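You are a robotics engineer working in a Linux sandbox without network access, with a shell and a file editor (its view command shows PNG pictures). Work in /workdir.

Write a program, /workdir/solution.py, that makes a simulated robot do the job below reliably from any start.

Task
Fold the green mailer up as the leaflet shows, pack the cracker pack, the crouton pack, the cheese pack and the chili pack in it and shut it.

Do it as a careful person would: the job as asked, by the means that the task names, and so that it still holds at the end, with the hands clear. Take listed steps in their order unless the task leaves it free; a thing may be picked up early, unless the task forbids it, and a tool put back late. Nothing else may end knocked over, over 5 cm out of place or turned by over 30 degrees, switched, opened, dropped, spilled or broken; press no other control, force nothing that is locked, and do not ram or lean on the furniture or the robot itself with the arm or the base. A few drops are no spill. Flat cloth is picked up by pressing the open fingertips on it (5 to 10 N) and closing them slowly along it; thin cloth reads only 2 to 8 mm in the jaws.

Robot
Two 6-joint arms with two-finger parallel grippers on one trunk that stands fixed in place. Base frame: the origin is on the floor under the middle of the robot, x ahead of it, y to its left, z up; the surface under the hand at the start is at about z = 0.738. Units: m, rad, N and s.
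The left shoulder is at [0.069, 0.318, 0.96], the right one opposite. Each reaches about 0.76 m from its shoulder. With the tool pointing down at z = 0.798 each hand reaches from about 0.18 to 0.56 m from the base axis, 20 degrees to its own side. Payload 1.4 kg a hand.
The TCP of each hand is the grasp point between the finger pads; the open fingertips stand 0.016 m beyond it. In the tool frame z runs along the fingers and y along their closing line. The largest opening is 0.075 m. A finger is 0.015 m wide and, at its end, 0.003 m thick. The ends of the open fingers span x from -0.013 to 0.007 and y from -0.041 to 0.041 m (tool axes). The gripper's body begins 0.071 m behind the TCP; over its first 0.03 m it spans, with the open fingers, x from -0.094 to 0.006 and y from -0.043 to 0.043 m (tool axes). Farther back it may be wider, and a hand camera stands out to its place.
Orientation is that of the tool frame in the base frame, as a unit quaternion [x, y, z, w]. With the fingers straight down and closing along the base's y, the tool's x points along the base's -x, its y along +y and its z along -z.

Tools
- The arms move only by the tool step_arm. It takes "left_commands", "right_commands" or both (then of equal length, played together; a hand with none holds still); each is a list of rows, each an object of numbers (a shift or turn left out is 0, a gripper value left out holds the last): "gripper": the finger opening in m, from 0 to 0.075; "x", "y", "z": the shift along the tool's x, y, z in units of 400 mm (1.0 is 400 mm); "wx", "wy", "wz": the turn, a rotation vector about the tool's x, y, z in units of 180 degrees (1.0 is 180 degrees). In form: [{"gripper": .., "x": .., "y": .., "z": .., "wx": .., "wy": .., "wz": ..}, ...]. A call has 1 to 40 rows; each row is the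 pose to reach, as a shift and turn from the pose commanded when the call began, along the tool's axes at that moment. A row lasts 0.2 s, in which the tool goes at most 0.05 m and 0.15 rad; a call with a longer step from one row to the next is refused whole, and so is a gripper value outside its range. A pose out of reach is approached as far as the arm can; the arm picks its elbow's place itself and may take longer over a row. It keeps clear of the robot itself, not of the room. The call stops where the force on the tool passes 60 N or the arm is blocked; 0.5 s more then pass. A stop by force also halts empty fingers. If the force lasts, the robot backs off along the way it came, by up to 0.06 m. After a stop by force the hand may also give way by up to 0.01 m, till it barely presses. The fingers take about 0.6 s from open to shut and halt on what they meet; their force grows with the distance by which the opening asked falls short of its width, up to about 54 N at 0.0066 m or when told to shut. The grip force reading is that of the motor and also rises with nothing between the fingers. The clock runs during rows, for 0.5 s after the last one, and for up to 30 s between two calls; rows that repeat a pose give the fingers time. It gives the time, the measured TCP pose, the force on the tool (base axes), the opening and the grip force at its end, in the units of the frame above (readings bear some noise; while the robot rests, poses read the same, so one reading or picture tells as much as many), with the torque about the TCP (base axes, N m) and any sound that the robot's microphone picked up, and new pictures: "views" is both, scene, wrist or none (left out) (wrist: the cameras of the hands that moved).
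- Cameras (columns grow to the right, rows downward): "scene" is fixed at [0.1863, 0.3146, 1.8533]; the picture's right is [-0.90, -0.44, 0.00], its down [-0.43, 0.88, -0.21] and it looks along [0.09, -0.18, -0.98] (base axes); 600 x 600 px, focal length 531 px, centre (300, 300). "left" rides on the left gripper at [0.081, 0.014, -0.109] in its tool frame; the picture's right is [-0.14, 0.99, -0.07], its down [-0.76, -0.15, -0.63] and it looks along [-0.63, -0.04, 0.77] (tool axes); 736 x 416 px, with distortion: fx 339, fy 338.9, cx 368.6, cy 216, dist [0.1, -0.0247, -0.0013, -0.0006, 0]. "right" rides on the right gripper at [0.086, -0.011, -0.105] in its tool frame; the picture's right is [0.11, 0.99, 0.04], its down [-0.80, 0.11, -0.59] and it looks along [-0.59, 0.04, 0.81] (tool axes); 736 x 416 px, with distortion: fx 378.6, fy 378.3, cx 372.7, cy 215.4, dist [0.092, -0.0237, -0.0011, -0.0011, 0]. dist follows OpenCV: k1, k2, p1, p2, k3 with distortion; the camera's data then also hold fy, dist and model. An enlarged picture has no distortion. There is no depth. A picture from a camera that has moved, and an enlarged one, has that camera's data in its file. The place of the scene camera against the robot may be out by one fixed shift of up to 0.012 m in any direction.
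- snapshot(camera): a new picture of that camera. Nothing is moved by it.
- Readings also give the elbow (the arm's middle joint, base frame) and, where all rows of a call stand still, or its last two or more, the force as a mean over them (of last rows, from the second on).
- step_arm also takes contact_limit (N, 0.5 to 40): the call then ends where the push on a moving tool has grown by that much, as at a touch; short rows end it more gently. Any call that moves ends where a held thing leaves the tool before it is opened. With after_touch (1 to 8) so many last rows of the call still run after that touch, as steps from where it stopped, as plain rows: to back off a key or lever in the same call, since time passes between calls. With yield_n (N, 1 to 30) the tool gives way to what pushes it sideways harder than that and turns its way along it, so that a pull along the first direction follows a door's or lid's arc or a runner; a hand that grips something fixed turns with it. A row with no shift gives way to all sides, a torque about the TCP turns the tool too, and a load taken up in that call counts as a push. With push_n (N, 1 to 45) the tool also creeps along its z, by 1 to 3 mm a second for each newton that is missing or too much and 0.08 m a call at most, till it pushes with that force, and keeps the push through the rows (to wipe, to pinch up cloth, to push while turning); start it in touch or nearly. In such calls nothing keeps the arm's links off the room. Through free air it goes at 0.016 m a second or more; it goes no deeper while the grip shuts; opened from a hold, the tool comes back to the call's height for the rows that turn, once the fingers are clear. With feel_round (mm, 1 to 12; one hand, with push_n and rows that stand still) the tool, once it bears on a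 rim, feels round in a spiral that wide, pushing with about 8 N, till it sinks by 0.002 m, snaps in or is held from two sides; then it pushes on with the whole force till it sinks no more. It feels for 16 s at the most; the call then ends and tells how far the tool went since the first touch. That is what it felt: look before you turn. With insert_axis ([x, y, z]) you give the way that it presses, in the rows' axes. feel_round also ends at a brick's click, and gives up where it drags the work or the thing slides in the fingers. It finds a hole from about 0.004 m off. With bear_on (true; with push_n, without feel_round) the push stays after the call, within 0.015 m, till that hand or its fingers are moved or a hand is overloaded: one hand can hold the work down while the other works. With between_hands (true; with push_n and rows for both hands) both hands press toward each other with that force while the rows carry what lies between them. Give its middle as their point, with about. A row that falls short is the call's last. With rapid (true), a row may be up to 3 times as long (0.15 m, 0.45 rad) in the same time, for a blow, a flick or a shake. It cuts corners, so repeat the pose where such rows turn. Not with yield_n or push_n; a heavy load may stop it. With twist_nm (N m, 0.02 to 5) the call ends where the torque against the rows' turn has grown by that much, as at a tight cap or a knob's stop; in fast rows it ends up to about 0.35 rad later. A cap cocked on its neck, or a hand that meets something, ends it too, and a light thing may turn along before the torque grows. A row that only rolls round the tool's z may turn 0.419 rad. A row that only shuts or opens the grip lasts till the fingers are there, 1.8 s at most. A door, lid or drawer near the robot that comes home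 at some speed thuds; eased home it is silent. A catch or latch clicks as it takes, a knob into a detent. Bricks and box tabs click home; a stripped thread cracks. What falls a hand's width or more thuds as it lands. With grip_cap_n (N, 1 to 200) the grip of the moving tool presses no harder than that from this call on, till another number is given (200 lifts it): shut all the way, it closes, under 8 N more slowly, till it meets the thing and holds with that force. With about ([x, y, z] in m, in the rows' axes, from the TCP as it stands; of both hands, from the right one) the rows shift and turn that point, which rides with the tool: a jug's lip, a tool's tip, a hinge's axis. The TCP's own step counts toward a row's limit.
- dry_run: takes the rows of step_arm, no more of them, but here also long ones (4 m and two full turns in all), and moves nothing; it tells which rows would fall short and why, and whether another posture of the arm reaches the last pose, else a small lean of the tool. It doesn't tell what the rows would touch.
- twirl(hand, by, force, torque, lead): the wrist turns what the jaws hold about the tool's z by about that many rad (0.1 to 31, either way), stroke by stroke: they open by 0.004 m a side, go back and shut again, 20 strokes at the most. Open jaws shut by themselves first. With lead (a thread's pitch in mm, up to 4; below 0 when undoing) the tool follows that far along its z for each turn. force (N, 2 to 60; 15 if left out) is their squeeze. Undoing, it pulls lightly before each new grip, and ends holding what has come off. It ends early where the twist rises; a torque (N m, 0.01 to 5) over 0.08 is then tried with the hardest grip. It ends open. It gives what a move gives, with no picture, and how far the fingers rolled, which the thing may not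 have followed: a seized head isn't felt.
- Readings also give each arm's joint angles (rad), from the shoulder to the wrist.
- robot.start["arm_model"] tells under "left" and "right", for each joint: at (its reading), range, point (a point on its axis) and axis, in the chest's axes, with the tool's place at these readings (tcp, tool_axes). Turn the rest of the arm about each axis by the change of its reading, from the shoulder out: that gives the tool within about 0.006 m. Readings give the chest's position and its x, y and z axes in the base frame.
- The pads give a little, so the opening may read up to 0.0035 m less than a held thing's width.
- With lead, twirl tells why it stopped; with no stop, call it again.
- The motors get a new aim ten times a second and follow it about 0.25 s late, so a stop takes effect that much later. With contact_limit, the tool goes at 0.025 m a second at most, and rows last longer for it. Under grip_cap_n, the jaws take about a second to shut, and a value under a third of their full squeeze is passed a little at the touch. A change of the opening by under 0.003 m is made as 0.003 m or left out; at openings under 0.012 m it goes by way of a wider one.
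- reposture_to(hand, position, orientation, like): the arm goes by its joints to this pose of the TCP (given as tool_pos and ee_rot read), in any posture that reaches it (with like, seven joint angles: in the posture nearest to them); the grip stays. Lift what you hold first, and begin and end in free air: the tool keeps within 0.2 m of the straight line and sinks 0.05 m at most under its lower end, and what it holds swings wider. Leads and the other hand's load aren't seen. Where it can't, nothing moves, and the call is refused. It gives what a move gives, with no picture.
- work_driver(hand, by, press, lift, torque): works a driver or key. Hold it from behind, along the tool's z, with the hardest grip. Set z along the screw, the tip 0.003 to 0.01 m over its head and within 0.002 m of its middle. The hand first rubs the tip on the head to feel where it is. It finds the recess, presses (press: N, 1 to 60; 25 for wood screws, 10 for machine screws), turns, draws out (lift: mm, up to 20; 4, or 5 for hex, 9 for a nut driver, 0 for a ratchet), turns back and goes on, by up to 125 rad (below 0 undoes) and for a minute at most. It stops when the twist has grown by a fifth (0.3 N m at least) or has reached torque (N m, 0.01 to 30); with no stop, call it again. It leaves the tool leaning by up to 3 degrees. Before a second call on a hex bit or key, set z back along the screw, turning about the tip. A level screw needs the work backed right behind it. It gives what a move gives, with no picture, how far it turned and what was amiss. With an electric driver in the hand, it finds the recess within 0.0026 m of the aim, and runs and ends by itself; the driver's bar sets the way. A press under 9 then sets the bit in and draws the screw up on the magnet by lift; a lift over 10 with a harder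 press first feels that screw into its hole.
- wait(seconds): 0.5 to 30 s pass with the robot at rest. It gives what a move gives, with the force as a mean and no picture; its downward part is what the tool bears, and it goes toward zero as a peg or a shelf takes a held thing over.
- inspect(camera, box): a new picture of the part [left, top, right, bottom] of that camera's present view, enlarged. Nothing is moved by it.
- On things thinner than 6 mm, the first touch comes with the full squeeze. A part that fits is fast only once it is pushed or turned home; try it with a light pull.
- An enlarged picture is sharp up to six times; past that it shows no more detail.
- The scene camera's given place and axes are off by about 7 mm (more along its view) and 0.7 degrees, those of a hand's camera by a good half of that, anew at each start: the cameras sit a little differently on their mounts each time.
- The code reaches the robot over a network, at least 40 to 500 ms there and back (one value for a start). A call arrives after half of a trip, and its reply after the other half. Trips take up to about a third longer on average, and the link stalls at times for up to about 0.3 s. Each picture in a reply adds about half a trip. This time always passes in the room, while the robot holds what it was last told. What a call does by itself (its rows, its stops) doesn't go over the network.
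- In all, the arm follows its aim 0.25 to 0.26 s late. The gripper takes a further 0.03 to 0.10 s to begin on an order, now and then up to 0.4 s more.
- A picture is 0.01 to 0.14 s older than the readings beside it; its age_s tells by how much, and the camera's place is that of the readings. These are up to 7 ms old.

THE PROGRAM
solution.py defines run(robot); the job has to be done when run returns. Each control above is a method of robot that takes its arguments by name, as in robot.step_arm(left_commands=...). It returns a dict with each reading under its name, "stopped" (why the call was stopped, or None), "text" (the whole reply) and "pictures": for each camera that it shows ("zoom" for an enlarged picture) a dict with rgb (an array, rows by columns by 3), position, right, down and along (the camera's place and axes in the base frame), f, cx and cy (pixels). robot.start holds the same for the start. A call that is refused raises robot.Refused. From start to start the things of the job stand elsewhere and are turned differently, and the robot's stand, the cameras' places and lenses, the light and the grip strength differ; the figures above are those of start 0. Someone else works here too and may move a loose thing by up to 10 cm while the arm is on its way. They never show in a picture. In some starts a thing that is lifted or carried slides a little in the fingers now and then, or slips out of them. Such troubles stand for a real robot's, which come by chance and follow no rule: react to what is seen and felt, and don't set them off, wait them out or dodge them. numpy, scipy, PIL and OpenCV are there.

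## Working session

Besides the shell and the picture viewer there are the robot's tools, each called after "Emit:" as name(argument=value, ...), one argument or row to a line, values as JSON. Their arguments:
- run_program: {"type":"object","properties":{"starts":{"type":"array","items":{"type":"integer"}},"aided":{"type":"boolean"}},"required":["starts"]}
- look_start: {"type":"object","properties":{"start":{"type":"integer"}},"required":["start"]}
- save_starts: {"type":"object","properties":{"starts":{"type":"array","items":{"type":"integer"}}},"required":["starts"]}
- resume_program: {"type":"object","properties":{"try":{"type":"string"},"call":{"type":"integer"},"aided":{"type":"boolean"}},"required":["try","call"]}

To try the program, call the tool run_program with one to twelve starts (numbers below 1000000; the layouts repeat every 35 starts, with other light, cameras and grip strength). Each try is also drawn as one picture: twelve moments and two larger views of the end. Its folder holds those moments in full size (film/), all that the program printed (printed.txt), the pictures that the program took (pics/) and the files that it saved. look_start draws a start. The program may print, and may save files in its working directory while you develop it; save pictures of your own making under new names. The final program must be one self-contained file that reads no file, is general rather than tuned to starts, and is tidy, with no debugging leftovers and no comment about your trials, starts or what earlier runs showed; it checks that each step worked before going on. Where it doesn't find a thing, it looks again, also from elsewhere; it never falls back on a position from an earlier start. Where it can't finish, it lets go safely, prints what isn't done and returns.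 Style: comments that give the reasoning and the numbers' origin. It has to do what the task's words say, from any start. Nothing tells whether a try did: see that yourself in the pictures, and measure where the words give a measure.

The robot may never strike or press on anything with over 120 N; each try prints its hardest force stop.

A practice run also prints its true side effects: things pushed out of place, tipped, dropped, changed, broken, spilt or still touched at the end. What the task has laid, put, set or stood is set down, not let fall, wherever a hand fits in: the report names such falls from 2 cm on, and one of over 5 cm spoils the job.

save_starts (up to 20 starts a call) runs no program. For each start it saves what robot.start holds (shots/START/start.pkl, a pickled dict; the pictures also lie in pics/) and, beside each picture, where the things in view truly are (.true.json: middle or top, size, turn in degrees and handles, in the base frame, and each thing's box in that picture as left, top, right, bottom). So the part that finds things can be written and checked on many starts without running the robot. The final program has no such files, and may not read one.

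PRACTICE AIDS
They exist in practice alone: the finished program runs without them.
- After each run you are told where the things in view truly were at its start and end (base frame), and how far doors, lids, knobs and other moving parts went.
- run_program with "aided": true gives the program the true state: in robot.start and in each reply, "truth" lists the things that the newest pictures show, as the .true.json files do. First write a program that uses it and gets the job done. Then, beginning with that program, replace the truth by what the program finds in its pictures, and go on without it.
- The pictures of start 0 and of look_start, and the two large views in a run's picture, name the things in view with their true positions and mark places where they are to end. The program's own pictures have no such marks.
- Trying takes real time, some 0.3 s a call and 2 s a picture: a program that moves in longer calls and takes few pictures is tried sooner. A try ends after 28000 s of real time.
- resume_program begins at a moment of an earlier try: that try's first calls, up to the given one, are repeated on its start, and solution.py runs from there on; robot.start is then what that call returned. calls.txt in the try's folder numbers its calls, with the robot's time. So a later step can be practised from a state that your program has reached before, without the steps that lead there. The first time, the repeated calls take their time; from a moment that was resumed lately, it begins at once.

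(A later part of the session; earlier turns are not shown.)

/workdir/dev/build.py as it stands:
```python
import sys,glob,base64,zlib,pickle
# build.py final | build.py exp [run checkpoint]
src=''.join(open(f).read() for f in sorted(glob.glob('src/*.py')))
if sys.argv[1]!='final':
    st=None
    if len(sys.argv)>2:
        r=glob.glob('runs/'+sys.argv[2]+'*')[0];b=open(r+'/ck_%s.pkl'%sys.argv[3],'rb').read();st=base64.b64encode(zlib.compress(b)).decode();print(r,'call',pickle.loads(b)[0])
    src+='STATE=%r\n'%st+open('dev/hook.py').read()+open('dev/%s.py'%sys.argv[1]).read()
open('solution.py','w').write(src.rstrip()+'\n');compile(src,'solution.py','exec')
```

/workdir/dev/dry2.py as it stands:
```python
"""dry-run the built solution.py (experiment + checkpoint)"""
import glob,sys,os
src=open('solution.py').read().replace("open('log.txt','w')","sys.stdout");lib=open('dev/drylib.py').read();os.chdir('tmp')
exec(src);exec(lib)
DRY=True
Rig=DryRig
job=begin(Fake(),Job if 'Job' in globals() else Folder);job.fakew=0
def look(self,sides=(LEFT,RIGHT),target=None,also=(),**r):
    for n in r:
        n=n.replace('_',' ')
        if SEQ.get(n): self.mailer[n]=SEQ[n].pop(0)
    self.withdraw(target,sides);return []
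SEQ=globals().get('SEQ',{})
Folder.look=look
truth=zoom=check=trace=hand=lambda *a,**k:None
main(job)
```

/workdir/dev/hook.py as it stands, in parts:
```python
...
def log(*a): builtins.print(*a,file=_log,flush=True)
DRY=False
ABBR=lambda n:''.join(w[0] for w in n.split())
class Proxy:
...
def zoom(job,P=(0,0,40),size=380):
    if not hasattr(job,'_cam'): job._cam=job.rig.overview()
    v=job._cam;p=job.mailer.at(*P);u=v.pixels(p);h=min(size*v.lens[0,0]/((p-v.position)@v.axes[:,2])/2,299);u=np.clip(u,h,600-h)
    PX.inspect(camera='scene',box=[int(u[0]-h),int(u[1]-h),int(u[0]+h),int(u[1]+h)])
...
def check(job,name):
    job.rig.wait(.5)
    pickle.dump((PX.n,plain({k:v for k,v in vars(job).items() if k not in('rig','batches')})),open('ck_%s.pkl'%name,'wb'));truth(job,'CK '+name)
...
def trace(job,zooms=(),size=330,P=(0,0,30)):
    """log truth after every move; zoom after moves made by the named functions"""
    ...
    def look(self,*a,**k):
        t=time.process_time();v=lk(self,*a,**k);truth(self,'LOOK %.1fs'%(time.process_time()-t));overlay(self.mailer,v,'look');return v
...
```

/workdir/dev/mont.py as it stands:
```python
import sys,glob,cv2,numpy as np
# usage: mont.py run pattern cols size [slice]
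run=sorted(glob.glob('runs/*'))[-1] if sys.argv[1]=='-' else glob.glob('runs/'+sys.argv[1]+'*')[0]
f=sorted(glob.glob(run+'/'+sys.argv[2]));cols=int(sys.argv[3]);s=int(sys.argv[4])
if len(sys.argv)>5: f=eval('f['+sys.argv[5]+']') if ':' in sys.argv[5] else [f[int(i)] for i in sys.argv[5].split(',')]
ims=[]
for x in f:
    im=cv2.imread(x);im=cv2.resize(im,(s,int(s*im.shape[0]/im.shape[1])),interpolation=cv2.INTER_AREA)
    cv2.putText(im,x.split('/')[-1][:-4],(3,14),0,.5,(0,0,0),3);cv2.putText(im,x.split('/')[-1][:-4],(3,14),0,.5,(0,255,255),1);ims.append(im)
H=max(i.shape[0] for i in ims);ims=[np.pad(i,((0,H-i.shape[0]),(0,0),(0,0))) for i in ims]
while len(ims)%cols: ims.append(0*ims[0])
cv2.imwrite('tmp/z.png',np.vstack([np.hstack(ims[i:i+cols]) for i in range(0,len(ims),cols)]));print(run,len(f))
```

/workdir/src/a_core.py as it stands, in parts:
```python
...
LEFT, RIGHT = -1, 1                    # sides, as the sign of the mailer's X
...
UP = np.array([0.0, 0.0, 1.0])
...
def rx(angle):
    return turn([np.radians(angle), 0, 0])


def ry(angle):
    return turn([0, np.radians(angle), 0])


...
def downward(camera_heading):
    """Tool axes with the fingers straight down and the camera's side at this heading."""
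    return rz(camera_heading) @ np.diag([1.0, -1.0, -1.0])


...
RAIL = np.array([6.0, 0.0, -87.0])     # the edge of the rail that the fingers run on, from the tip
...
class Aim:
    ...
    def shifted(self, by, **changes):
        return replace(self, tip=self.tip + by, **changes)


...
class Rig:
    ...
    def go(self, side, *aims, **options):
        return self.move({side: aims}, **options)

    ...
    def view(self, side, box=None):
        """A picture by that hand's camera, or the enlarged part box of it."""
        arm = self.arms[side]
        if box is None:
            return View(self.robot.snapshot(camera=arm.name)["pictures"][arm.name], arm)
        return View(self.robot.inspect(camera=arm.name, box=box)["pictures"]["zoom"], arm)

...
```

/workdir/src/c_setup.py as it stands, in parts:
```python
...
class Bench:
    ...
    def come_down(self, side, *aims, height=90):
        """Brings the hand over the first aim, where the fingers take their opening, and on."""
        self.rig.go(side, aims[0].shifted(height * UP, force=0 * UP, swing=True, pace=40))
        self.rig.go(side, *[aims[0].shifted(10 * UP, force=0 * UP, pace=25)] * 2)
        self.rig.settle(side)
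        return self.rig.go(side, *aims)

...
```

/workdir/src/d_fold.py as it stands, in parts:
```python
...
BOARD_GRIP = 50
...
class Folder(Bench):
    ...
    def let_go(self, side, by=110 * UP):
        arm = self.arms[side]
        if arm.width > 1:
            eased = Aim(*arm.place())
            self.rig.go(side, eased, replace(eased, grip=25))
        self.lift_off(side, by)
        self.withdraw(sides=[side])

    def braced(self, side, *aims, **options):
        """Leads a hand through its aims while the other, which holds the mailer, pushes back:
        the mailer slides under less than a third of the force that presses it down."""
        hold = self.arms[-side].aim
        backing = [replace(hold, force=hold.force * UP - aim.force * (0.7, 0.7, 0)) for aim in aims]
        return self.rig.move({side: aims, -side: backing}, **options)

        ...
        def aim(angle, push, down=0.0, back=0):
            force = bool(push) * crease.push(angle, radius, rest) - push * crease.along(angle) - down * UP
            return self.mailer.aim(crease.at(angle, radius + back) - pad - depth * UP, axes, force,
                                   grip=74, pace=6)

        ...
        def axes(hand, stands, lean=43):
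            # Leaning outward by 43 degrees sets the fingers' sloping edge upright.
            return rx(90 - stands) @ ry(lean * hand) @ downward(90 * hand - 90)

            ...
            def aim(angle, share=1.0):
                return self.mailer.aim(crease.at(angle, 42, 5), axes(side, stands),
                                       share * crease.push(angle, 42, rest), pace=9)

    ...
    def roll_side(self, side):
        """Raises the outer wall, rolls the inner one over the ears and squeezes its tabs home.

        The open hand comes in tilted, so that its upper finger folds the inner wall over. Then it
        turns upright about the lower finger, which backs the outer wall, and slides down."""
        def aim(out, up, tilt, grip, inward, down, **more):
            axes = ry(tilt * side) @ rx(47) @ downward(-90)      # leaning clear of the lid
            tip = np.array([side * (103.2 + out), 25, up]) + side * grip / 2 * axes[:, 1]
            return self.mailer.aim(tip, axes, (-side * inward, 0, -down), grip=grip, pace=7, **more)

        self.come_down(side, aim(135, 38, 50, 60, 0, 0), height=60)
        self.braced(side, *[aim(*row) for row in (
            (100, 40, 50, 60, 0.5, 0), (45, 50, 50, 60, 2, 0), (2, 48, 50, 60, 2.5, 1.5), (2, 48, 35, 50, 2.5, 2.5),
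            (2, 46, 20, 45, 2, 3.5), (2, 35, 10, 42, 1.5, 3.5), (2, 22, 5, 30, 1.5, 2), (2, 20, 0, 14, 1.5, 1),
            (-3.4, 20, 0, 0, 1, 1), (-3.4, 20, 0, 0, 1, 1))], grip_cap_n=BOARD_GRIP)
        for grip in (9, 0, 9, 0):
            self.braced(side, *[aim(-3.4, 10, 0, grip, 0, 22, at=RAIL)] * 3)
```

Emit:
resume_program(
  try="040_start8",
  call=399,
  aided=true,
)

```text
start 8: the program ran to its end; ended at 766 s after 3 calls; force stops 0; side effects: tb box right back ear is still touched; picture: runs/045_start8/film.png
truly, at the start (base frame, m): green mailer middle [0.374, 0.178, 0.75], turned -50.0 degrees; cracker pack middle [0.361, -0.101, 0.757], turned 89.0 degrees; green mailer inside top [0.377, 0.18, 0.751], turned -50.0 degrees; crouton pack middle [0.461, 0.555, 0.757], turned -126.0 degrees; cheese pack middle [0.566, 0.522, 0.757], turned -176.0 degrees; chili pack middle [0.421, -0.282, 0.757], turned 89.0 degrees; green mailer left outer wall middle [0.287, 0.281, 0.75], turned to 0.0 degrees (shut 90.0, open 0.0); green mailer left wall top middle [0.265, 0.308, 0.75], turned to 0.0 degrees (shut 90.0, open 0.0); green mailer left front ear middle [0.219, 0.216, 0.75], turned to -0.0 degrees (shut 90.0, open 0.0); green mailer left inner wall middle [0.243, 0.334, 0.75], turned to 0.0 degrees (shut 90.0, open 0.0); green mailer left back ear middle [0.363, 0.337, 0.75], turned to 0.0 degrees (shut 90.0, open 0.0); green mailer front wall middle [0.301, 0.116, 0.75], turned to 0.0 degrees (shut 90.0, open 0.0); green mailer right front ear middle [0.384, 0.019, 0.75], turned to -0.0 degrees (shut 90.0, open 0.0); green mailer back wall middle [0.447, 0.239, 0.75], turned to -0.0 degrees (shut 90.0, open 0.0);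 green mailer left lid wing middle [0.446, 0.389, 0.75], turned to 0.0 degrees (shut 90.0, open 0.0); green mailer right outer wall middle [0.461, 0.074, 0.75], turned to 0.0 degrees (shut 90.0, open 0.0)
truly, at the end (base frame, m): green mailer middle [0.389, 0.003, 0.752], turned -88.0 degrees; green mailer inside top [0.393, 0.003, 0.753], turned -88.0 degrees; crouton pack middle [0.461, 0.555, 0.757], turned -126.0 degrees; cheese pack middle [0.566, 0.522, 0.757], turned -176.0 degrees; chili pack middle [0.494, -0.327, 0.757], turned 176.0 degrees; green mailer right back ear middle [0.428, -0.095, 0.78], turned to 92.2 degrees (shut 90.0, open 0.0); green mailer right outer wall middle [0.394, -0.123, 0.772], turned to 44.7 degrees (shut 90.0, open 0.0); green mailer right front ear middle [0.354, -0.098, 0.783], turned to 91.4 degrees (shut 90.0, open 0.0); green mailer right wall top middle [0.395, -0.148, 0.796], turned to 12.8 degrees (shut 90.0, open 0.0); green mailer left wall top middle [0.385, 0.102, 0.817], turned to 71.1 degrees (shut 90.0, open 0.0); green mailer right inner wall middle [0.396, -0.166, 0.825], turned to 1.2 degrees (shut 90.0, open 0.0); green mailer left inner wall middle [0.385, 0.099, 0.787], turned to 107.9 degrees (shut 90.0, open 0.0); green mailer left front ear middle [0.346, 0.101, 0.787], turned to 89.6 degrees (shut 90.0, open 0.0); green mailer left outer wall middle [0.384, 0.106, 0.785], turned to 89.9 degrees (shut 90.0, open 0.0); green mailer front wall middle [0.321, 0.0, 0.783], turned to 83.5 degrees (shut 90.0, open 0.0); green mailer lid middle [0.453, 0.004, 0.877], turned to -1.0 degrees (shut 90.0, open 0.0)
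truly, parts that move: green mailer left outer wall turns from 90 (shut) to 0 (open) degrees: 0 at the start, 0 to 89.9 on the way, 89.9 at the end; green mailer left wall top turns from 90 (shut) to 0 (open) degrees: 0 at the start, 0 to 71.1 on the way, 71.1 at the end; green mailer left front ear turns from 90 (shut) to 0 (open) degrees: -0 at the start, -0 to 89.6 on the way, 89.6 at the end; green mailer left inner wall turns from 90 (shut) to 0 (open) degrees: 0 at the start, 0 to 107.9 on the way, 107.9 at the end; green mailer left back ear turns from 90 (shut) to 0 (open) degrees: 0 at the start, 0 to 0 on the way, 0 at the end; green mailer front wall turns from 90 (shut) to 0 (open) degrees: 0 at the start, 0 to 83.5 on the way, 83.5 at the end; green mailer right front ear turns from 90 (shut) to 0 (open) degrees: -0 at the start, -0 to 91.4 on the way, 91.4 at the end; green mailer back wall turns from 90 (shut) to 0 (open) degrees: -0 at the start, -0 to 90.3 on the way, 90.3 at the end
```

```bash
cd /workdir && cat runs/045*/log.txt | cut -c1-250; python3 dev/mont.py 045 'pics/*.png' 2 620
```

```text
 #402 t=766 est(389.0 3.0 -87.0) d(0.0 0.0 -3.1 -1.0) tilt1 fw=84/84 bw=?/90 lfe=90/90 lbe=?/89 low=90/90 lwt=71/71 liw=108/108 rfe=91/90 rbe=92/87 row=45/40 rwt=13/25 riw=1/0 
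{'name': 'green mailer left wall top', 'centre': [0.385, 0.102, 0.817], 'moves': 'turns', 'axis': [1.0, 0.04, 0.0], 'pivot': [0.384, 0.105, 0.816], 'now': 71.1, 'shut_open': [90.0, 0.0]}
{'name': 'green mailer left inner wall', 'centre': [0.385, 0.099, 0.787], 'handles': [[0.385, 0.099, 0.764]], 'moves': 'turns', 'axis': [1.0, 0.04, 0.0], 'pivot': [0.385, 0.099, 0.818], 'now': 107.9, 'shut_open': [90.0, 0.0]}
{'name': 'green mailer left front ear', 'centre': [0.346, 0.101, 0.787], 'handles': [[0.369, 0.102, 0.785]], 'moves': 'turns', 'axis': [0.11, 0.02, -0.99], 'pivot': [0.317, 0.099, 0.785], 'now': 89.6, 'shut_open': [90.0, 0.0]}
{'name': 'green mailer left outer wall', 'centre': [0.384, 0.106, 0.785], 'moves': 'turns', 'axis': [1.0, 0.04, 0.0], 'pivot': [0.384, 0.106, 0.753], 'now': 89.9, 'shut_open': [90.0, 0.0]}
real 7 cpu 0
runs/045_start8 2
```

View /workdir/tmp/z.png

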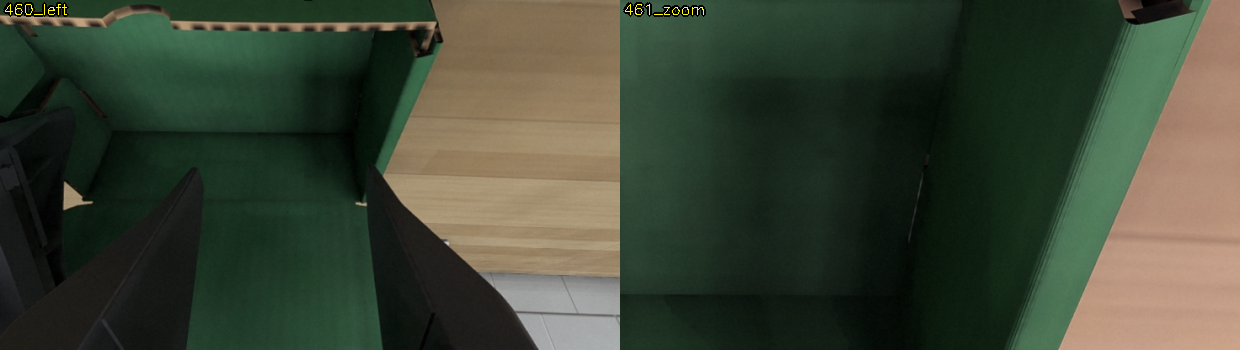

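```bash
cd /workdir && cat >> dev/hook.py <<'E'
def ang(job,*names,z=True):
    if DRY: return
    if z and any('green mailer '+n not in PX.fresh for n in names): zoom(job)
    log('   A',PX.n,*['%s=%.1f%s'%(ABBR(n),PX.T['green mailer '+n]['now'],'' if 'green mailer '+n in PX.fresh else '?') for n in names if 'green mailer '+n in PX.T])
E
cat > dev/g7.py <<'E'
def main(job):
    job.mailer.update({'left outer wall':90,'left wall top':71,'left inner wall':108,'front wall':84,'back wall':90,'x':389,'y':3,'yaw':-87})
    N=('left wall top','left inner wall','front wall','back wall')
    a=lambda y,f:job.mailer.aim((-40,y,48),ry(-25)@rx(10)@downward(180),(0,f,0),pace=4)
    job.come_down(LEFT,a(-90,0),height=50);trace(job)
    for y,f in ((-72,1),(-69,2),(-68,3),(-68,5),(-90,0)):
        job.braced(LEFT,*[a(y,f)]*3);ang(job,*N)
E
python3 dev/build.py g7 040 p && python3 dev/dry2.py | sed -E 's/r (finger|rail|cam)~[a-z ]*-?[0-9]+@[0-9]+;? ?//g' | cut -c1-250
```

```text
runs/040_start8 call 399
   main   l finger~front wall 6@0
   main   l finger~front wall 5@0; 
   main   l finger~front wall 6@0; 
```

Emit:
resume_program(
  try="040_start8",
  call=399,
  aided=true,
)

```text
start 8: the program ran to its end; ended at 780 s after 14 calls; force stops 0; side effects: tb box right back ear is still touched; picture: runs/046_start8/film.png
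truly, at the start (base frame, m): green mailer middle [0.374, 0.178, 0.75], turned -50.0 degrees; cracker pack middle [0.361, -0.101, 0.757], turned 89.0 degrees; green mailer inside top [0.377, 0.18, 0.751], turned -50.0 degrees; crouton pack middle [0.461, 0.555, 0.757], turned -126.0 degrees; cheese pack middle [0.566, 0.522, 0.757], turned -176.0 degrees; chili pack middle [0.421, -0.282, 0.757], turned 89.0 degrees; green mailer left outer wall middle [0.287, 0.281, 0.75], turned to 0.0 degrees (shut 90.0, open 0.0); green mailer left wall top middle [0.265, 0.308, 0.75], turned to 0.0 degrees (shut 90.0, open 0.0); green mailer left front ear middle [0.219, 0.216, 0.75], turned to -0.0 degrees (shut 90.0, open 0.0); green mailer left inner wall middle [0.243, 0.334, 0.75], turned to 0.0 degrees (shut 90.0, open 0.0); green mailer left back ear middle [0.363, 0.337, 0.75], turned to 0.0 degrees (shut 90.0, open 0.0); green mailer front wall middle [0.301, 0.116, 0.75], turned to 0.0 degrees (shut 90.0, open 0.0); green mailer right front ear middle [0.384, 0.019, 0.75], turned to -0.0 degrees (shut 90.0, open 0.0); green mailer back wall middle [0.447, 0.239, 0.75], turned to -0.0 degrees (shut 90.0, open 0.0); green mailer left lid wing middle [0.446, 0.389, 0.75], turned to 0.0 degrees (shut 90.0, open 0.0); green mailer right outer wall middle [0.461, 0.074, 0.75], turned to 0.0 degrees (shut 90.0, open 0.0)
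truly, at the end (base frame, m): green mailer middle [0.399, 0.006, 0.75], turned -94.0 degrees; cracker pack middle [0.42, -0.402, 0.757], turned -13.0 degrees; green mailer inside top [0.403, 0.005, 0.752], turned -94.0 degrees; crouton pack middle [0.461, 0.555, 0.757], turned -126.0 degrees; cheese pack middle [0.566, 0.522, 0.757], turned -176.0 degrees; chili pack middle [0.494, -0.327, 0.757], turned 176.0 degrees; green mailer right back ear middle [0.428, -0.098, 0.78], turned to 86.3 degrees (shut 90.0, open 0.0); green mailer right outer wall middle [0.391, -0.122, 0.77], turned to 38.9 degrees (shut 90.0, open 0.0); green mailer right front ear middle [0.354, -0.091, 0.783], turned to 91.4 degrees (shut 90.0, open 0.0); green mailer right wall top middle [0.389, -0.149, 0.792], turned to 12.8 degrees (shut 90.0, open 0.0); green mailer front wall middle [0.331, 0.01, 0.781], turned to 83.5 degrees (shut 90.0, open 0.0); green mailer right inner wall middle [0.387, -0.17, 0.819], turned to 1.2 degrees (shut 90.0, open 0.0); green mailer left front ear middle [0.366, 0.108, 0.784], turned to 89.6 degrees (shut 90.0, open 0.0); green mailer right lid wing middle [0.456, -0.114, 0.877], turned to 0.2 degrees (shut 90.0, open 0.0); green mailer back wall middle [0.463, 0.001, 0.782], turned to 89.9 degrees (shut 90.0, open 0.0); green mailer left wall top middle [0.405, 0.105, 0.815], turned to 71.1 degrees (shut 90.0, open 0.0)
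truly, parts that move: green mailer left outer wall turns from 90 (shut) to 0 (open) degrees: 0 at the start, 0 to 89.9 on the way, 89.9 at the end; green mailer left wall top turns from 90 (shut) to 0 (open) degrees: 0 at the start, 0 to 71.1 on the way, 71.1 at the end; green mailer left front ear turns from 90 (shut) to 0 (open) degrees: -0 at the start, -0 to 89.6 on the way, 89.6 at the end; green mailer left inner wall turns from 90 (shut) to 0 (open) degrees: 0 at the start, 0 to 107.9 on the way, 107.9 at the end; green mailer left back ear turns from 90 (shut) to 0 (open) degrees: 0 at the start, 0 to 0 on the way, 0 at the end; green mailer front wall turns from 90 (shut) to 0 (open) degrees: 0 at the start, 0 to 91.2 on the way, 83.5 at the end; green mailer right front ear turns from 90 (shut) to 0 (open) degrees: -0 at the start, -0 to 91.4 on the way, 91.4 at the end; green mailer back wall turns from 90 (shut) to 0 (open) degrees: -0 at the start, -0 to 90.3 on the way, 89.9 at the end
```

```bash
cd /workdir && cat runs/046*/log.txt | sed -E 's/ (riw|rwt|row)=[^ ]*//g' | cut -c1-170
```

```text
 #404 main:6 l tip[-40 -69 49] off[0 3 1] w0 F[-0.4 -0. 1.4] d(0 2 -2) fw=84 lfe=90 liw=108 low=90 lwt=71 rbe=91 rfe=91
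   A 405 lwt=71.1 liw=107.9 fw=83.5 bw=90.3?
 #406 main:6 l tip[-41 -63 49] off[-1 6 1] w0 F[-0.2 0.4 1.6] d(1 5 -4) fw=85 lfe=90 liw=108 low=90 lwt=71 rbe=90 rfe=91
   A 407 lwt=71.1 liw=107.9 fw=85.1 bw=90.3?
 #408 main:6 l tip[-40 -56 50] off[0 12 2] w0 F[0. 0.5 1.5] d(-1 8 -6) fw=88 lfe=90 liw=108 low=90 lwt=71 rbe=88 rfe=91
   A 409 lwt=71.1 liw=107.9 fw=87.7 bw=90.3?
 #410 main:6 l tip[-40 -47 53] off[0 21 5] w0 F[-0.4 0.6 3.1] d(-0 12 -8) fw=91 lfe=90 liw=108 low=90 lwt=71 rbe=86 rfe=91
   A 411 lwt=71.1 liw=107.9 fw=91.2 bw=90.3?
 #412 main:6 l tip[-41 -89 46] off[-1 1 -2] w0 F[-0.5 -0.7 1.9] d(-2 10 -7) bw=90 fw=84 lfe=90 lwt=71 rbe=86 rfe=91
   A 413 lwt=71.1 liw=107.9? fw=83.5 bw=89.9
real 38 cpu 1
```

```bash
cd /workdir && cat > dev/g7.py <<'E'
def main(job):
    job.mailer.update({'left outer wall':90,'left wall top':71,'left inner wall':108,'front wall':84,'back wall':90,'x':389,'y':3,'yaw':-87.5})
    N=('left wall top','left inner wall','front wall','left front ear')
    a=lambda z,f,g=24:job.mailer.aim((-99,28,z),rx(47)@downward(-90),(0,0,-f),pace=5,grip=g,at=RAIL)
    job.come_down(LEFT,a(18,0),height=65);trace(job)
    for f in (8,16,24,34,0):
        job.rig.go(LEFT,*[a(11,f)]*3);ang(job,*N)
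        if not DRY: log([k for k in PX.last if not k.startswith(('left_','right_'))],PX.last.get('sound'))
    check(job,'p')
E
python3 dev/build.py g7 040 p && python3 dev/dry2.py | sed -E 's/r (finger|rail|cam)~[a-z ]*-?[0-9]+@[0-9]+;? ?//g' | cut -c1-250
```

```text
runs/040_start8 call 399
   come_down   l tip~left inner wall 10@0
   come_down   l finger~left inner wall 7@0
   come_down   l finger~left inner wall 6@0; l rail~left wall top 6@0; l rail~left inner wall 3@0
   main   l finger~left inner wall 6@0; l rail~left inner wall 2@0; l rail~left wall top 1@0; l cam~front wall 8@0; l cam~table 8@0; l rail~left outer wall 2@0
   main   l finger~left inner wall 6@0; l rail~left outer wall 2@0; l cam~front wall 8@0; l cam~table 8@0
```

Emit:
resume_program(
  try="040_start8",
  call=399,
  aided=true,
)

```text
start 8: the program ran to its end; ended at 790 s after 17 calls; force stops 0; side effects: tb box right back ear is still touched; tb box left roll is still touched; picture: runs/047_start8/film.png
truly, at the start (base frame, m): green mailer middle [0.374, 0.178, 0.75], turned -50.0 degrees; cracker pack middle [0.361, -0.101, 0.757], turned 89.0 degrees; green mailer inside top [0.377, 0.18, 0.751], turned -50.0 degrees; crouton pack middle [0.461, 0.555, 0.757], turned -126.0 degrees; cheese pack middle [0.566, 0.522, 0.757], turned -176.0 degrees; chili pack middle [0.421, -0.282, 0.757], turned 89.0 degrees; green mailer left outer wall middle [0.287, 0.281, 0.75], turned to 0.0 degrees (shut 90.0, open 0.0); green mailer left wall top middle [0.265, 0.308, 0.75], turned to 0.0 degrees (shut 90.0, open 0.0); green mailer left front ear middle [0.219, 0.216, 0.75], turned to -0.0 degrees (shut 90.0, open 0.0); green mailer left inner wall middle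 [0.243, 0.334, 0.75], turned to 0.0 degrees (shut 90.0, open 0.0); green mailer left back ear middle [0.363, 0.337, 0.75], turned to 0.0 degrees (shut 90.0, open 0.0); green mailer front wall middle [0.301, 0.116, 0.75], turned to 0.0 degrees (shut 90.0, open 0.0); green mailer right front ear middle [0.384, 0.019, 0.75], turned to -0.0 degrees (shut 90.0, open 0.0); green mailer back wall middle [0.447, 0.239, 0.75], turned to -0.0 degrees (shut 90.0, open 0.0); green mailer left lid wing middle [0.446, 0.389, 0.75], turned to 0.0 degrees (shut 90.0, open 0.0); green mailer right outer wall middle [0.461, 0.074, 0.75], turned to 0.0 degrees (shut 90.0, open 0.0)
truly, at the end (base frame, m): green mailer middle [0.39, 0.001, 0.75], turned -88.0 degrees; cracker pack middle [0.42, -0.402, 0.757], turned -13.0 degrees; green mailer inside top [0.394, 0.001, 0.751], turned -88.0 degrees; crouton pack middle [0.461, 0.555, 0.757], turned -126.0 degrees; cheese pack middle [0.566, 0.522, 0.757], turned -176.0 degrees; green mailer left outer wall middle [0.387, 0.105, 0.782], turned to 89.8 degrees (shut 90.0, open 0.0); green mailer left inner wall middle [0.388, 0.098, 0.782], turned to 90.0 degrees (shut 90.0, open 0.0); green mailer right back ear middle [0.428, -0.097, 0.78], turned to 91.5 degrees (shut 90.0, open 0.0); green mailer right outer wall middle [0.394, -0.124, 0.772], turned to 44.7 degrees (shut 90.0, open 0.0); green mailer left wall top middle [0.387, 0.101, 0.813], turned to 89.3 degrees (shut 90.0, open 0.0); green mailer right front ear middle [0.356, -0.099, 0.781], turned to 91.4 degrees (shut 90.0, open 0.0); green mailer left front ear middle [0.351, 0.1, 0.781], turned to 90.0 degrees (shut 90.0, open 0.0); green mailer right wall top middle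 [0.394, -0.149, 0.797], turned to 12.8 degrees (shut 90.0, open 0.0); green mailer right inner wall middle [0.395, -0.166, 0.826], turned to 1.2 degrees (shut 90.0, open 0.0); green mailer right lid wing middle [0.458, -0.112, 0.877], turned to 0.2 degrees (shut 90.0, open 0.0); green mailer back wall middle [0.454, 0.003, 0.781], turned to 90.3 degrees (shut 90.0, open 0.0)
truly, parts that move: green mailer left outer wall turns from 90 (shut) to 0 (open) degrees: 0 at the start, 0 to 90.4 on the way, 89.8 at the end; green mailer left wall top turns from 90 (shut) to 0 (open) degrees: 0 at the start, 0 to 90.3 on the way, 89.3 at the end; green mailer left front ear turns from 90 (shut) to 0 (open) degrees: -0 at the start, -0 to 90.1 on the way, 90 at the end; green mailer left inner wall turns from 90 (shut) to 0 (open) degrees: 0 at the start, 0 to 107.9 on the way, 90 at the end; green mailer left back ear turns from 90 (shut) to 0 (open) degrees: 0 at the start, 0 to 0 on the way, 0 at the end; green mailer front wall turns from 90 (shut) to 0 (open) degrees: 0 at the start, 0 to 83.5 on the way, 83.5 at the end; green mailer right front ear turns from 90 (shut) to 0 (open) degrees: -0 at the start, -0 to 91.4 on the way, 91.4 at the end; green mailer back wall turns from 90 (shut) to 0 (open) degrees: -0 at the start, -0 to 90.3 on the way, 90.3 at the end
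```

```bash
cd /workdir && cat runs/047*/log.txt | sed -E 's/ (riw|rwt|row)=[^ ]*//g' | cut -c1-170
```

```text
   > 406 heard: click, click
 #406 main:6 l tip[-99 29 16] off[0 1 5] w24 F[1.5 2.2 -12.6] d(1 -0 -0) lfe=90 liw=99 low=90 lwt=80 rbe=92 rfe=91
   A 407 lwt=80.1 liw=99.2 fw=83.5? lfe=90.1
['stopped', 'text', 't', "left joints allow a turn about the tool's z of", 'chest position', 'chest axes', 'heard', 'truth', 'pictures'] None
 #408 main:6 l tip[-99 29 15] off[0 1 4] w24 F[1.3 1.6 -20. ] d(1 -0 -0) lfe=90 liw=91 low=90 lwt=90 rbe=92 rfe=91
   A 409 lwt=89.5 liw=90.9 fw=83.5? lfe=90.0
['stopped', 'text', 't', "left joints allow a turn about the tool's z of", 'chest position', 'chest axes', 'truth', 'pictures'] None
 #410 main:6 l tip[-103 25 10] off[-4 -3 -1] w24 F[1.3 1.3 -27.8] d(1 -0 -0) lfe=90 liw=91 low=90 lwt=90 rbe=92 rfe=91
   A 411 lwt=89.8 liw=90.6 fw=83.5? lfe=90.0
['stopped', 'text', 't', "left joints allow a turn about the tool's z of", 'chest position', 'chest axes', 'truth', 'pictures'] None
 #412 main:6 l tip[-105 24 7] off[-6 -4 -4] w24 F[1.1 0.6 -37. ] d(1 -0 -0) lfe=90 liw=90 low=90 lwt=90 rbe=92 rfe=91
   A 413 lwt=90.3 liw=90.1 fw=83.5? lfe=90.0
['stopped', 'text', 't', "left joints allow a turn about the tool's z of", 'chest position', 'chest axes', 'truth', 'pictures'] None
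 #414 main:6 l tip[-98 32 17] off[1 4 6] w24 F[1.1 1.3 -3.7] d(2 1 -0) lfe=90 liw=90 low=90 lwt=89 rbe=92 rfe=91
   A 415 lwt=89.3 liw=90.0 fw=83.5? lfe=90.0
['stopped', 'text', 't', "left joints allow a turn about the tool's z of", 'chest position', 'chest axes', 'truth', 'pictures'] None
CK p #416 t=790 est(389.0 3.0 -87.5) d(1.0 -2.0 -3.1 -0.5) tilt0 fw=?/84 bw=?/90 lfe=90/90 lbe=?/89 low=90/90 lwt=89/71 liw=90/108 rfe=91/90 rbe=92/87 
real 58 cpu 1
```

```bash
cd /workdir
cat > dev/g7.py <<'E'
def main(job):
    N=('left wall top','left inner wall','left front ear');trace(job)
    a=job.arms[LEFT].aim
    for cap in (8,5,3):
        job.rig.go(LEFT,*[a]*6,grip_cap_n=cap);ang(job,*N)
        if 'heard' in PX.last: log(repr(PX.last['heard']));break
    else: return
    job.rig.go(LEFT,*[replace(a,grip=24)]*3);ang(job,*N)
    job.let_go(LEFT);job.mailer.update({'left outer wall':90,'left wall top':90,'left inner wall':90});job.look([LEFT]);ang(job,*N)
    check(job,'p')
E
python3 dev/build.py g7 044 r
```

```text
runs/044_start8 call 385
```

Emit:
resume_program(
  try="044_start8",
  call=385,
  aided=true,
)

```text
start 8: the program ran to its end; ended at 758 s after 3 calls; force stops 0; side effects: tb box right back ear is still touched; tb box left side is still touched; tb box left inner is still touched; tb box right front ear is still touched; tb box left roll is still touched; picture: runs/048_start8/film.png
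truly, at the start (base frame, m): green mailer middle [0.374, 0.178, 0.75], turned -50.0 degrees; cracker pack middle [0.361, -0.101, 0.757], turned 89.0 degrees; green mailer inside top [0.377, 0.18, 0.751], turned -50.0 degrees; crouton pack middle [0.461, 0.555, 0.757], turned -126.0 degrees; cheese pack middle [0.566, 0.522, 0.757], turned -176.0 degrees; chili pack middle [0.421, -0.282, 0.757], turned 89.0 degrees; green mailer left outer wall middle [0.287, 0.281, 0.75], turned to 0.0 degrees (shut 90.0, open 0.0); green mailer left wall top middle [0.265, 0.308, 0.75], turned to 0.0 degrees (shut 90.0, open 0.0); green mailer left front ear middle [0.219, 0.216, 0.75], turned to -0.0 degrees (shut 90.0, open 0.0); green mailer left inner wall middle [0.243, 0.334, 0.75], turned to 0.0 degrees (shut 90.0, open 0.0); green mailer left back ear middle [0.363, 0.337, 0.75], turned to 0.0 degrees (shut 90.0, open 0.0); green mailer front wall middle [0.301, 0.116, 0.75], turned to 0.0 degrees (shut 90.0, open 0.0); green mailer right front ear middle [0.384, 0.019, 0.75], turned to -0.0 degrees (shut 90.0, open 0.0); green mailer back wall middle [0.447, 0.239, 0.75], turned to -0.0 degrees (shut 90.0, open 0.0); green mailer left lid wing middle [0.446, 0.389, 0.75], turned to 0.0 degrees (shut 90.0, open 0.0); green mailer right outer wall middle [0.461, 0.074, 0.75], turned to 0.0 degrees (shut 90.0, open 0.0)
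truly, at the end (base frame, m): green mailer middle [0.4, 0.0, 0.75], turned -90.0 degrees; green mailer inside top [0.404, 0.0, 0.751], turned -90.0 degrees; crouton pack middle [0.461, 0.555, 0.757], turned -126.0 degrees; cheese pack middle [0.566, 0.522, 0.757], turned -176.0 degrees; green mailer left outer wall middle [0.4, 0.104, 0.782], turned to 90.0 degrees (shut 90.0, open 0.0); green mailer left inner wall middle [0.4, 0.097, 0.784], turned to 110.6 degrees (shut 90.0, open 0.0); green mailer right back ear middle [0.435, -0.1, 0.779], turned to 89.6 degrees (shut 90.0, open 0.0); green mailer left back ear middle [0.435, 0.1, 0.779], turned to 89.6 degrees (shut 90.0, open 0.0); green mailer right outer wall middle [0.4, -0.129, 0.768], turned to 35.6 degrees (shut 90.0, open 0.0); green mailer left wall top middle [0.4, 0.1, 0.814], turned to 69.4 degrees (shut 90.0, open 0.0); green mailer left front ear middle [0.366, 0.1, 0.779], turned to 89.6 degrees (shut 90.0, open 0.0); green mailer right front ear middle [0.366, -0.1, 0.779], turned to 90.3 degrees (shut 90.0, open 0.0); green mailer right wall top middle [0.4, -0.157, 0.789], turned to 12.6 degrees (shut 90.0, open 0.0); green mailer right inner wall middle [0.4, -0.179, 0.815], turned to 1.1 degrees (shut 90.0, open 0.0); green mailer back wall middle [0.464, 0.0, 0.781], turned to 91.3 degrees (shut 90.0, open 0.0); green mailer left lid wing middle [0.463, 0.116, 0.877], turned to -1.3 degrees (shut 90.0, open 0.0)
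truly, parts that move: green mailer left outer wall turns from 90 (shut) to 0 (open) degrees: 0 at the start, 0 to 90 on the way, 90 at the end; green mailer left wall top turns from 90 (shut) to 0 (open) degrees: 0 at the start, 0 to 69.4 on the way, 69.4 at the end; green mailer left front ear turns from 90 (shut) to 0 (open) degrees: -0 at the start, -0 to 89.6 on the way, 89.6 at the end; green mailer left inner wall turns from 90 (shut) to 0 (open) degrees: 0 at the start, 0 to 111.2 on the way, 110.6 at the end; green mailer left back ear turns from 90 (shut) to 0 (open) degrees: 0 at the start, 0 to 89.6 on the way, 89.6 at the end; green mailer front wall turns from 90 (shut) to 0 (open) degrees: 0 at the start, 0 to 92.1 on the way, 92.1 at the end; green mailer right front ear turns from 90 (shut) to 0 (open) degrees: -0 at the start, -0 to 90.7 on the way, 90.3 at the end; green mailer back wall turns from 90 (shut) to 0 (open) degrees: -0 at the start, -0 to 92.1 on the way, 91.3 at the end
```

```bash
cd /workdir && cat runs/048*/log.txt | sed -E 's/ (riw|rwt|row)=[^ ]*//g' | cut -c1-170
```

```text
 #386 main:4 l tip[-104 25 12] off[-4 0 2] w9 F[2.1 2.1 -26.6] d(-1 0 -1) bw=91 lbe=90 lfe=90 liw=111 low=90 lwt=69 rbe=90 rfe=90
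   A 386 lwt=69.4 liw=110.6 lfe=89.6
 #387 main:4 l tip[-103 26 12] off[-3 1 2] w9 F[2.1 2.2 -26.5] d(-1 0 -1) bw=91 lbe=90 lfe=90 liw=111 low=90 lwt=69 rbe=90 rfe=90
   A 387 lwt=69.4 liw=110.6 lfe=89.6
 #388 main:4 l tip[-103 26 12] off[-3 1 2] w9 F[2.1 2.2 -26.5] d(-1 0 -1) bw=91 lbe=90 lfe=90 liw=111 low=90 lwt=69 rbe=90 rfe=90
   A 388 lwt=69.4 liw=110.6 lfe=89.6
real 13 cpu 0
```

```bash
cd /workdir && cat > dev/g7.py <<'E'
def main(job):
    N=('left wall top','left inner wall','front wall');trace(job)
    a=job.arms[LEFT].aim;r=job.arms[RIGHT].aim
    job.rig.go(LEFT,*[a.shifted(8*UP,force=0*UP,grip=13)]*4)
    job.rig.go(RIGHT,*[replace(r,force=-4*UP,axes=job.mailer.axes@rx(40)@downward(-90))]*4,grip_cap_n=10);job.rig.view(LEFT);ang(job,*N,z=False)
    job.rig.go(RIGHT,job.arms[RIGHT].aim,grip_cap_n=50)
    for cap in (5,50,5):
        job.rig.go(LEFT,*[a]*6,grip_cap_n=cap);h=PX.last.get('heard');ang(job,*N)
        if h: log(repr(h));break
    else: return
    job.rig.go(LEFT,*[replace(a,grip=24)]*3);ang(job,*N)
    job.let_go(LEFT);job.mailer.update({'left outer wall':90,'left wall top':90,'left inner wall':90});job.look([LEFT]);ang(job,*N)
    check(job,'p')
E
python3 dev/build.py g7 044 r
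```

```text
runs/044_start8 call 385
```

Emit:
resume_program(
  try="044_start8",
  call=385,
  aided=true,
)

```text
start 8: the program ran to its end; ended at 772 s after 10 calls; force stops 0; side effects: tb box right back ear is still touched; tb box left side is still touched; tb box left inner is still touched; tb box left roll is still touched; picture: runs/049_start8/film.png
truly, at the start (base frame, m): green mailer middle [0.374, 0.178, 0.75], turned -50.0 degrees; cracker pack middle [0.361, -0.101, 0.757], turned 89.0 degrees; green mailer inside top [0.377, 0.18, 0.751], turned -50.0 degrees; crouton pack middle [0.461, 0.555, 0.757], turned -126.0 degrees; cheese pack middle [0.566, 0.522, 0.757], turned -176.0 degrees; chili pack middle [0.421, -0.282, 0.757], turned 89.0 degrees; green mailer left outer wall middle [0.287, 0.281, 0.75], turned to 0.0 degrees (shut 90.0, open 0.0); green mailer left wall top middle [0.265, 0.308, 0.75], turned to 0.0 degrees (shut 90.0, open 0.0); green mailer left front ear middle [0.219, 0.216, 0.75], turned to -0.0 degrees (shut 90.0, open 0.0); green mailer left inner wall middle [0.243, 0.334, 0.75], turned to 0.0 degrees (shut 90.0, open 0.0); green mailer left back ear middle [0.363, 0.337, 0.75], turned to 0.0 degrees (shut 90.0, open 0.0); green mailer front wall middle [0.301, 0.116, 0.75], turned to 0.0 degrees (shut 90.0, open 0.0); green mailer right front ear middle [0.384, 0.019, 0.75], turned to -0.0 degrees (shut 90.0, open 0.0); green mailer back wall middle [0.447, 0.239, 0.75], turned to -0.0 degrees (shut 90.0, open 0.0); green mailer left lid wing middle [0.446, 0.389, 0.75], turned to 0.0 degrees (shut 90.0, open 0.0); green mailer right outer wall middle [0.461, 0.074, 0.75], turned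 to 0.0 degrees (shut 90.0, open 0.0)
truly, at the end (base frame, m): green mailer middle [0.401, 0.0, 0.75], turned -89.0 degrees; crouton pack middle [0.461, 0.555, 0.757], turned -126.0 degrees; cheese pack middle [0.566, 0.522, 0.757], turned -176.0 degrees; green mailer left outer wall middle [0.399, 0.103, 0.782], turned to 90.3 degrees (shut 90.0, open 0.0); green mailer right back ear middle [0.439, -0.099, 0.781], turned to 90.3 degrees (shut 90.0, open 0.0); green mailer right outer wall middle [0.404, -0.129, 0.768], turned to 35.7 degrees (shut 90.0, open 0.0); green mailer left wall top middle [0.399, 0.099, 0.814], turned to 75.2 degrees (shut 90.0, open 0.0); green mailer left front ear middle [0.36, 0.099, 0.783], turned to 89.8 degrees (shut 90.0, open 0.0); green mailer right front ear middle [0.365, -0.101, 0.783], turned to 90.3 degrees (shut 90.0, open 0.0); green mailer right wall top middle [0.405, -0.157, 0.789], turned to 12.6 degrees (shut 90.0, open 0.0); green mailer right inner wall middle [0.405, -0.18, 0.815], turned to 1.1 degrees (shut 90.0, open 0.0); green mailer back wall middle [0.466, 0.001, 0.781], turned to 88.4 degrees (shut 90.0, open 0.0); green mailer right lid wing middle [0.473, -0.114, 0.876], turned to -0.7 degrees (shut 90.0, open 0.0); green mailer left lid wing middle [0.468, 0.117, 0.876], turned to -1.3 degrees (shut 90.0, open 0.0); green mailer front wall middle [0.334, -0.002, 0.781], turned to 83.8 degrees (shut 90.0, open 0.0); green mailer lid middle [0.47, 0.001, 0.875], turned to -1.2 degrees (shut 90.0, open 0.0)
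truly, parts that move: green mailer left outer wall turns from 90 (shut) to 0 (open) degrees: 0 at the start, 0 to 90.3 on the way, 90.3 at the end; green mailer left wall top turns from 90 (shut) to 0 (open) degrees: 0 at the start, 0 to 75.2 on the way, 75.2 at the end; green mailer left front ear turns from 90 (shut) to 0 (open) degrees: -0 at the start, -0 to 89.9 on the way, 89.8 at the end; green mailer left inner wall turns from 90 (shut) to 0 (open) degrees: 0 at the start, 0 to 0 on the way, 0 at the end; green mailer left back ear turns from 90 (shut) to 0 (open) degrees: 0 at the start, 0 to 0 on the way, 0 at the end; green mailer front wall turns from 90 (shut) to 0 (open) degrees: 0 at the start, 0 to 91.3 on the way, 83.8 at the end; green mailer right front ear turns from 90 (shut) to 0 (open) degrees: -0 at the start, -0 to 90.4 on the way, 90.3 at the end; green mailer back wall turns from 90 (shut) to 0 (open) degrees: -0 at the start, -0 to 91.3 on the way, 88.4 at the end
```

```bash
cd /workdir && cat runs/049*/log.txt | sed -E 's/ (riw|rwt|row)=[^ ]*//g' | cut -c1-170
```

```text
 #386 main:3 l tip[-98 30 19] off[1 5 1] w13 F[-0.5 -2.2 1.2] d(-1 0 -1) bw=91 fw=91 lfe=90 llw=-1 low=90 lwt=70 l=-1 rbe=90 rfe=90
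 #387 main:4 r tip[101 33 14] off[1 5 3] w3 F[-0.5 0.2 -5.6] d(-1 1 -0) bw=89 fw=83 lfe=90 llw=-1 low=90 lwt=69 l=-1 rbe=90 rfe=90
   A 388 lwt=69.3 fw=83.3
 #389 main:5 r tip[100 33 14] off[1 4 3] w2 F[-0.4 -0.1 -5.4] d(-1 1 -0) bw=89 fw=83 lfe=90 llw=-1 low=90 lwt=69 l=-1 rbe=90 rfe=90
 #390 main:7 l tip[-103 24 12] off[-3 -1 2] w9 F[1.7 2. -26.3] d(-1 1 -0) bw=88 fw=84 lfe=90 llw=-1 low=90 lwt=75 l=-1 rbe=90 rfe=90
   A 391 lwt=74.9 fw=83.8
 #392 main:7 l tip[-103 24 12] off[-3 -1 2] w9 F[1.7 2. -26.3] d(-1 1 -0) bw=88 fw=84 lfe=90 llw=-1 low=90 lwt=75 l=-1 rbe=90 rfe=90
   A 393 lwt=75.1 fw=83.8
 #394 main:7 l tip[-103 24 12] off[-3 -1 2] w9 F[1.7 2. -26.3] d(-1 1 -0) bw=88 fw=84 lfe=90 llw=-1 low=90 lwt=75 l=-1 rbe=90 rfe=90
   A 395 lwt=75.2 fw=83.8
real 44 cpu 1
```

```bash
cd /workdir
python3 - <<'E'
d=open('/workdir/src/d_fold.py').read()
a=d.index('        self.braced(side, *[aim(*row) for row in (')
d=d[:a]+'''        self.braced(side, *[aim(*row) for row in (
            (100, 40, 50, 60, 0.5, 0), (45, 50, 50, 60, 2, 0), (2, 48, 50, 60, 2.5, 1.5), (2, 48, 35, 50, 2.5, 2.5),
            (2, 46, 20, 45, 2, 3.5), (2, 35, 10, 42, 1.5, 3.5), (2, 20, 0, 42, 1.5, 2))])
        self.braced(side, *[aim(2, 12, 0, 42, 1.5, 22, at=RAIL)] * 3)
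        for grip in (30, 20):
            self.braced(side, *[aim(2, 12, 0, grip, 1.5, 15, at=RAIL)] * 3, grip_cap_n=BOARD_GRIP)
        self.braced(side, *[aim(-3.4, 12, 0, 0, 0, 15, at=RAIL)] * 4)
        self.braced(side, *[aim(-3.4, 12, 0, 0, 0, 25, at=RAIL)] * 4, grip_cap_n=4)
        self.braced(side, *[aim(8, 12, 0, 24, 0, 25, at=RAIL)] * 4)

'''
open('/workdir/src/d_fold.py','w').write(d)
E
cat > dev/g7.py <<'E'
def main(job):
    trace(job)
    job.roll_side(LEFT);check(job,'r')
    job.let_go(LEFT)
    job.mailer.update({'left outer wall':90,'left wall top':90,'left inner wall':90});job.look([LEFT]);check(job,'p')
E
python3 dev/build.py g7 035 bw
```

```text
runs/035_start8 call 365
```

Emit:
resume_program(
  try="035_start8",
  call=365,
  aided=true,
)

```text
start 8: the program ran to its end; ended at 760 s after 18 calls; force stops 0; side effects: tb box right back ear is still touched; picture: runs/050_start8/film.png
truly, at the start (base frame, m): green mailer middle [0.374, 0.178, 0.75], turned -50.0 degrees; cracker pack middle [0.361, -0.101, 0.757], turned 89.0 degrees; green mailer inside top [0.377, 0.18, 0.751], turned -50.0 degrees; crouton pack middle [0.461, 0.555, 0.757], turned -126.0 degrees; cheese pack middle [0.566, 0.522, 0.757], turned -176.0 degrees; chili pack middle [0.421, -0.282, 0.757], turned 89.0 degrees; green mailer left outer wall middle [0.287, 0.281, 0.75], turned to 0.0 degrees (shut 90.0, open 0.0); green mailer left wall top middle [0.265, 0.308, 0.75], turned to 0.0 degrees (shut 90.0, open 0.0); green mailer left front ear middle [0.219, 0.216, 0.75], turned to -0.0 degrees (shut 90.0, open 0.0); green mailer left inner wall middle [0.243, 0.334, 0.75], turned to 0.0 degrees (shut 90.0, open 0.0); green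 mailer left back ear middle [0.363, 0.337, 0.75], turned to 0.0 degrees (shut 90.0, open 0.0); green mailer front wall middle [0.301, 0.116, 0.75], turned to 0.0 degrees (shut 90.0, open 0.0); green mailer right front ear middle [0.384, 0.019, 0.75], turned to -0.0 degrees (shut 90.0, open 0.0); green mailer back wall middle [0.447, 0.239, 0.75], turned to -0.0 degrees (shut 90.0, open 0.0); green mailer left lid wing middle [0.446, 0.389, 0.75], turned to 0.0 degrees (shut 90.0, open 0.0); green mailer right outer wall middle [0.461, 0.074, 0.75], turned to 0.0 degrees (shut 90.0, open 0.0)
truly, at the end (base frame, m): green mailer middle [0.394, 0.003, 0.75], turned -92.0 degrees; cracker pack middle [0.42, -0.402, 0.757], turned -13.0 degrees; green mailer inside top [0.398, 0.003, 0.751], turned -92.0 degrees; crouton pack middle [0.461, 0.555, 0.757], turned -126.0 degrees; cheese pack middle [0.566, 0.522, 0.757], turned -176.0 degrees; chili pack middle [0.494, -0.327, 0.757], turned 176.0 degrees; green mailer right outer wall middle [0.39, -0.123, 0.772], turned to 44.5 degrees (shut 90.0, open 0.0); green mailer right back ear middle [0.444, -0.099, 0.79], turned to 88.5 degrees (shut 90.0, open 0.0); green mailer right wall top middle [0.389, -0.147, 0.797], turned to 12.8 degrees (shut 90.0, open 0.0); green mailer right front ear middle [0.35, -0.095, 0.784], turned to 91.4 degrees (shut 90.0, open 0.0); green mailer right inner wall middle [0.389, -0.165, 0.826], turned to 1.2 degrees (shut 90.0, open 0.0); green mailer back wall middle [0.473, 0.001, 0.778], turned to 61.5 degrees (shut 90.0, open 0.0); green mailer front wall middle [0.325, 0.005, 0.781], turned to 80.3 degrees (shut 90.0, open 0.0); green mailer right lid wing middle [0.517, -0.116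, 0.86], turned to 0.2 degrees (shut 90.0, open 0.0); green mailer lid middle [0.52, -0.001, 0.859], turned to -1.9 degrees (shut 90.0, open 0.0); green mailer left back ear middle [0.45, 0.102, 0.79], turned to 88.5 degrees (shut 90.0, open 0.0)
truly, parts that move: green mailer left outer wall turns from 90 (shut) to 0 (open) degrees: 0 at the start, 0 to 90.1 on the way, 50.9 at the end; green mailer left wall top turns from 90 (shut) to 0 (open) degrees: 0 at the start, 0 to 71.7 on the way, 39.7 at the end; green mailer left front ear turns from 90 (shut) to 0 (open) degrees: -0 at the start, -0 to 92.5 on the way, 90.1 at the end; green mailer left inner wall turns from 90 (shut) to 0 (open) degrees: 0 at the start, 0 to 113.1 on the way, 64.5 at the end; green mailer left back ear turns from 90 (shut) to 0 (open) degrees: 0 at the start, 0 to 90.7 on the way, 88.5 at the end; green mailer front wall turns from 90 (shut) to 0 (open) degrees: 0 at the start, 0 to 80.3 on the way, 80.3 at the end; green mailer right front ear turns from 90 (shut) to 0 (open) degrees: -0 at the start, -0 to 91.7 on the way, 91.4 at the end; green mailer back wall turns from 90 (shut) to 0 (open) degrees: -0 at the start, -0 to 92.1 on the way, 61.5 at the end
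```

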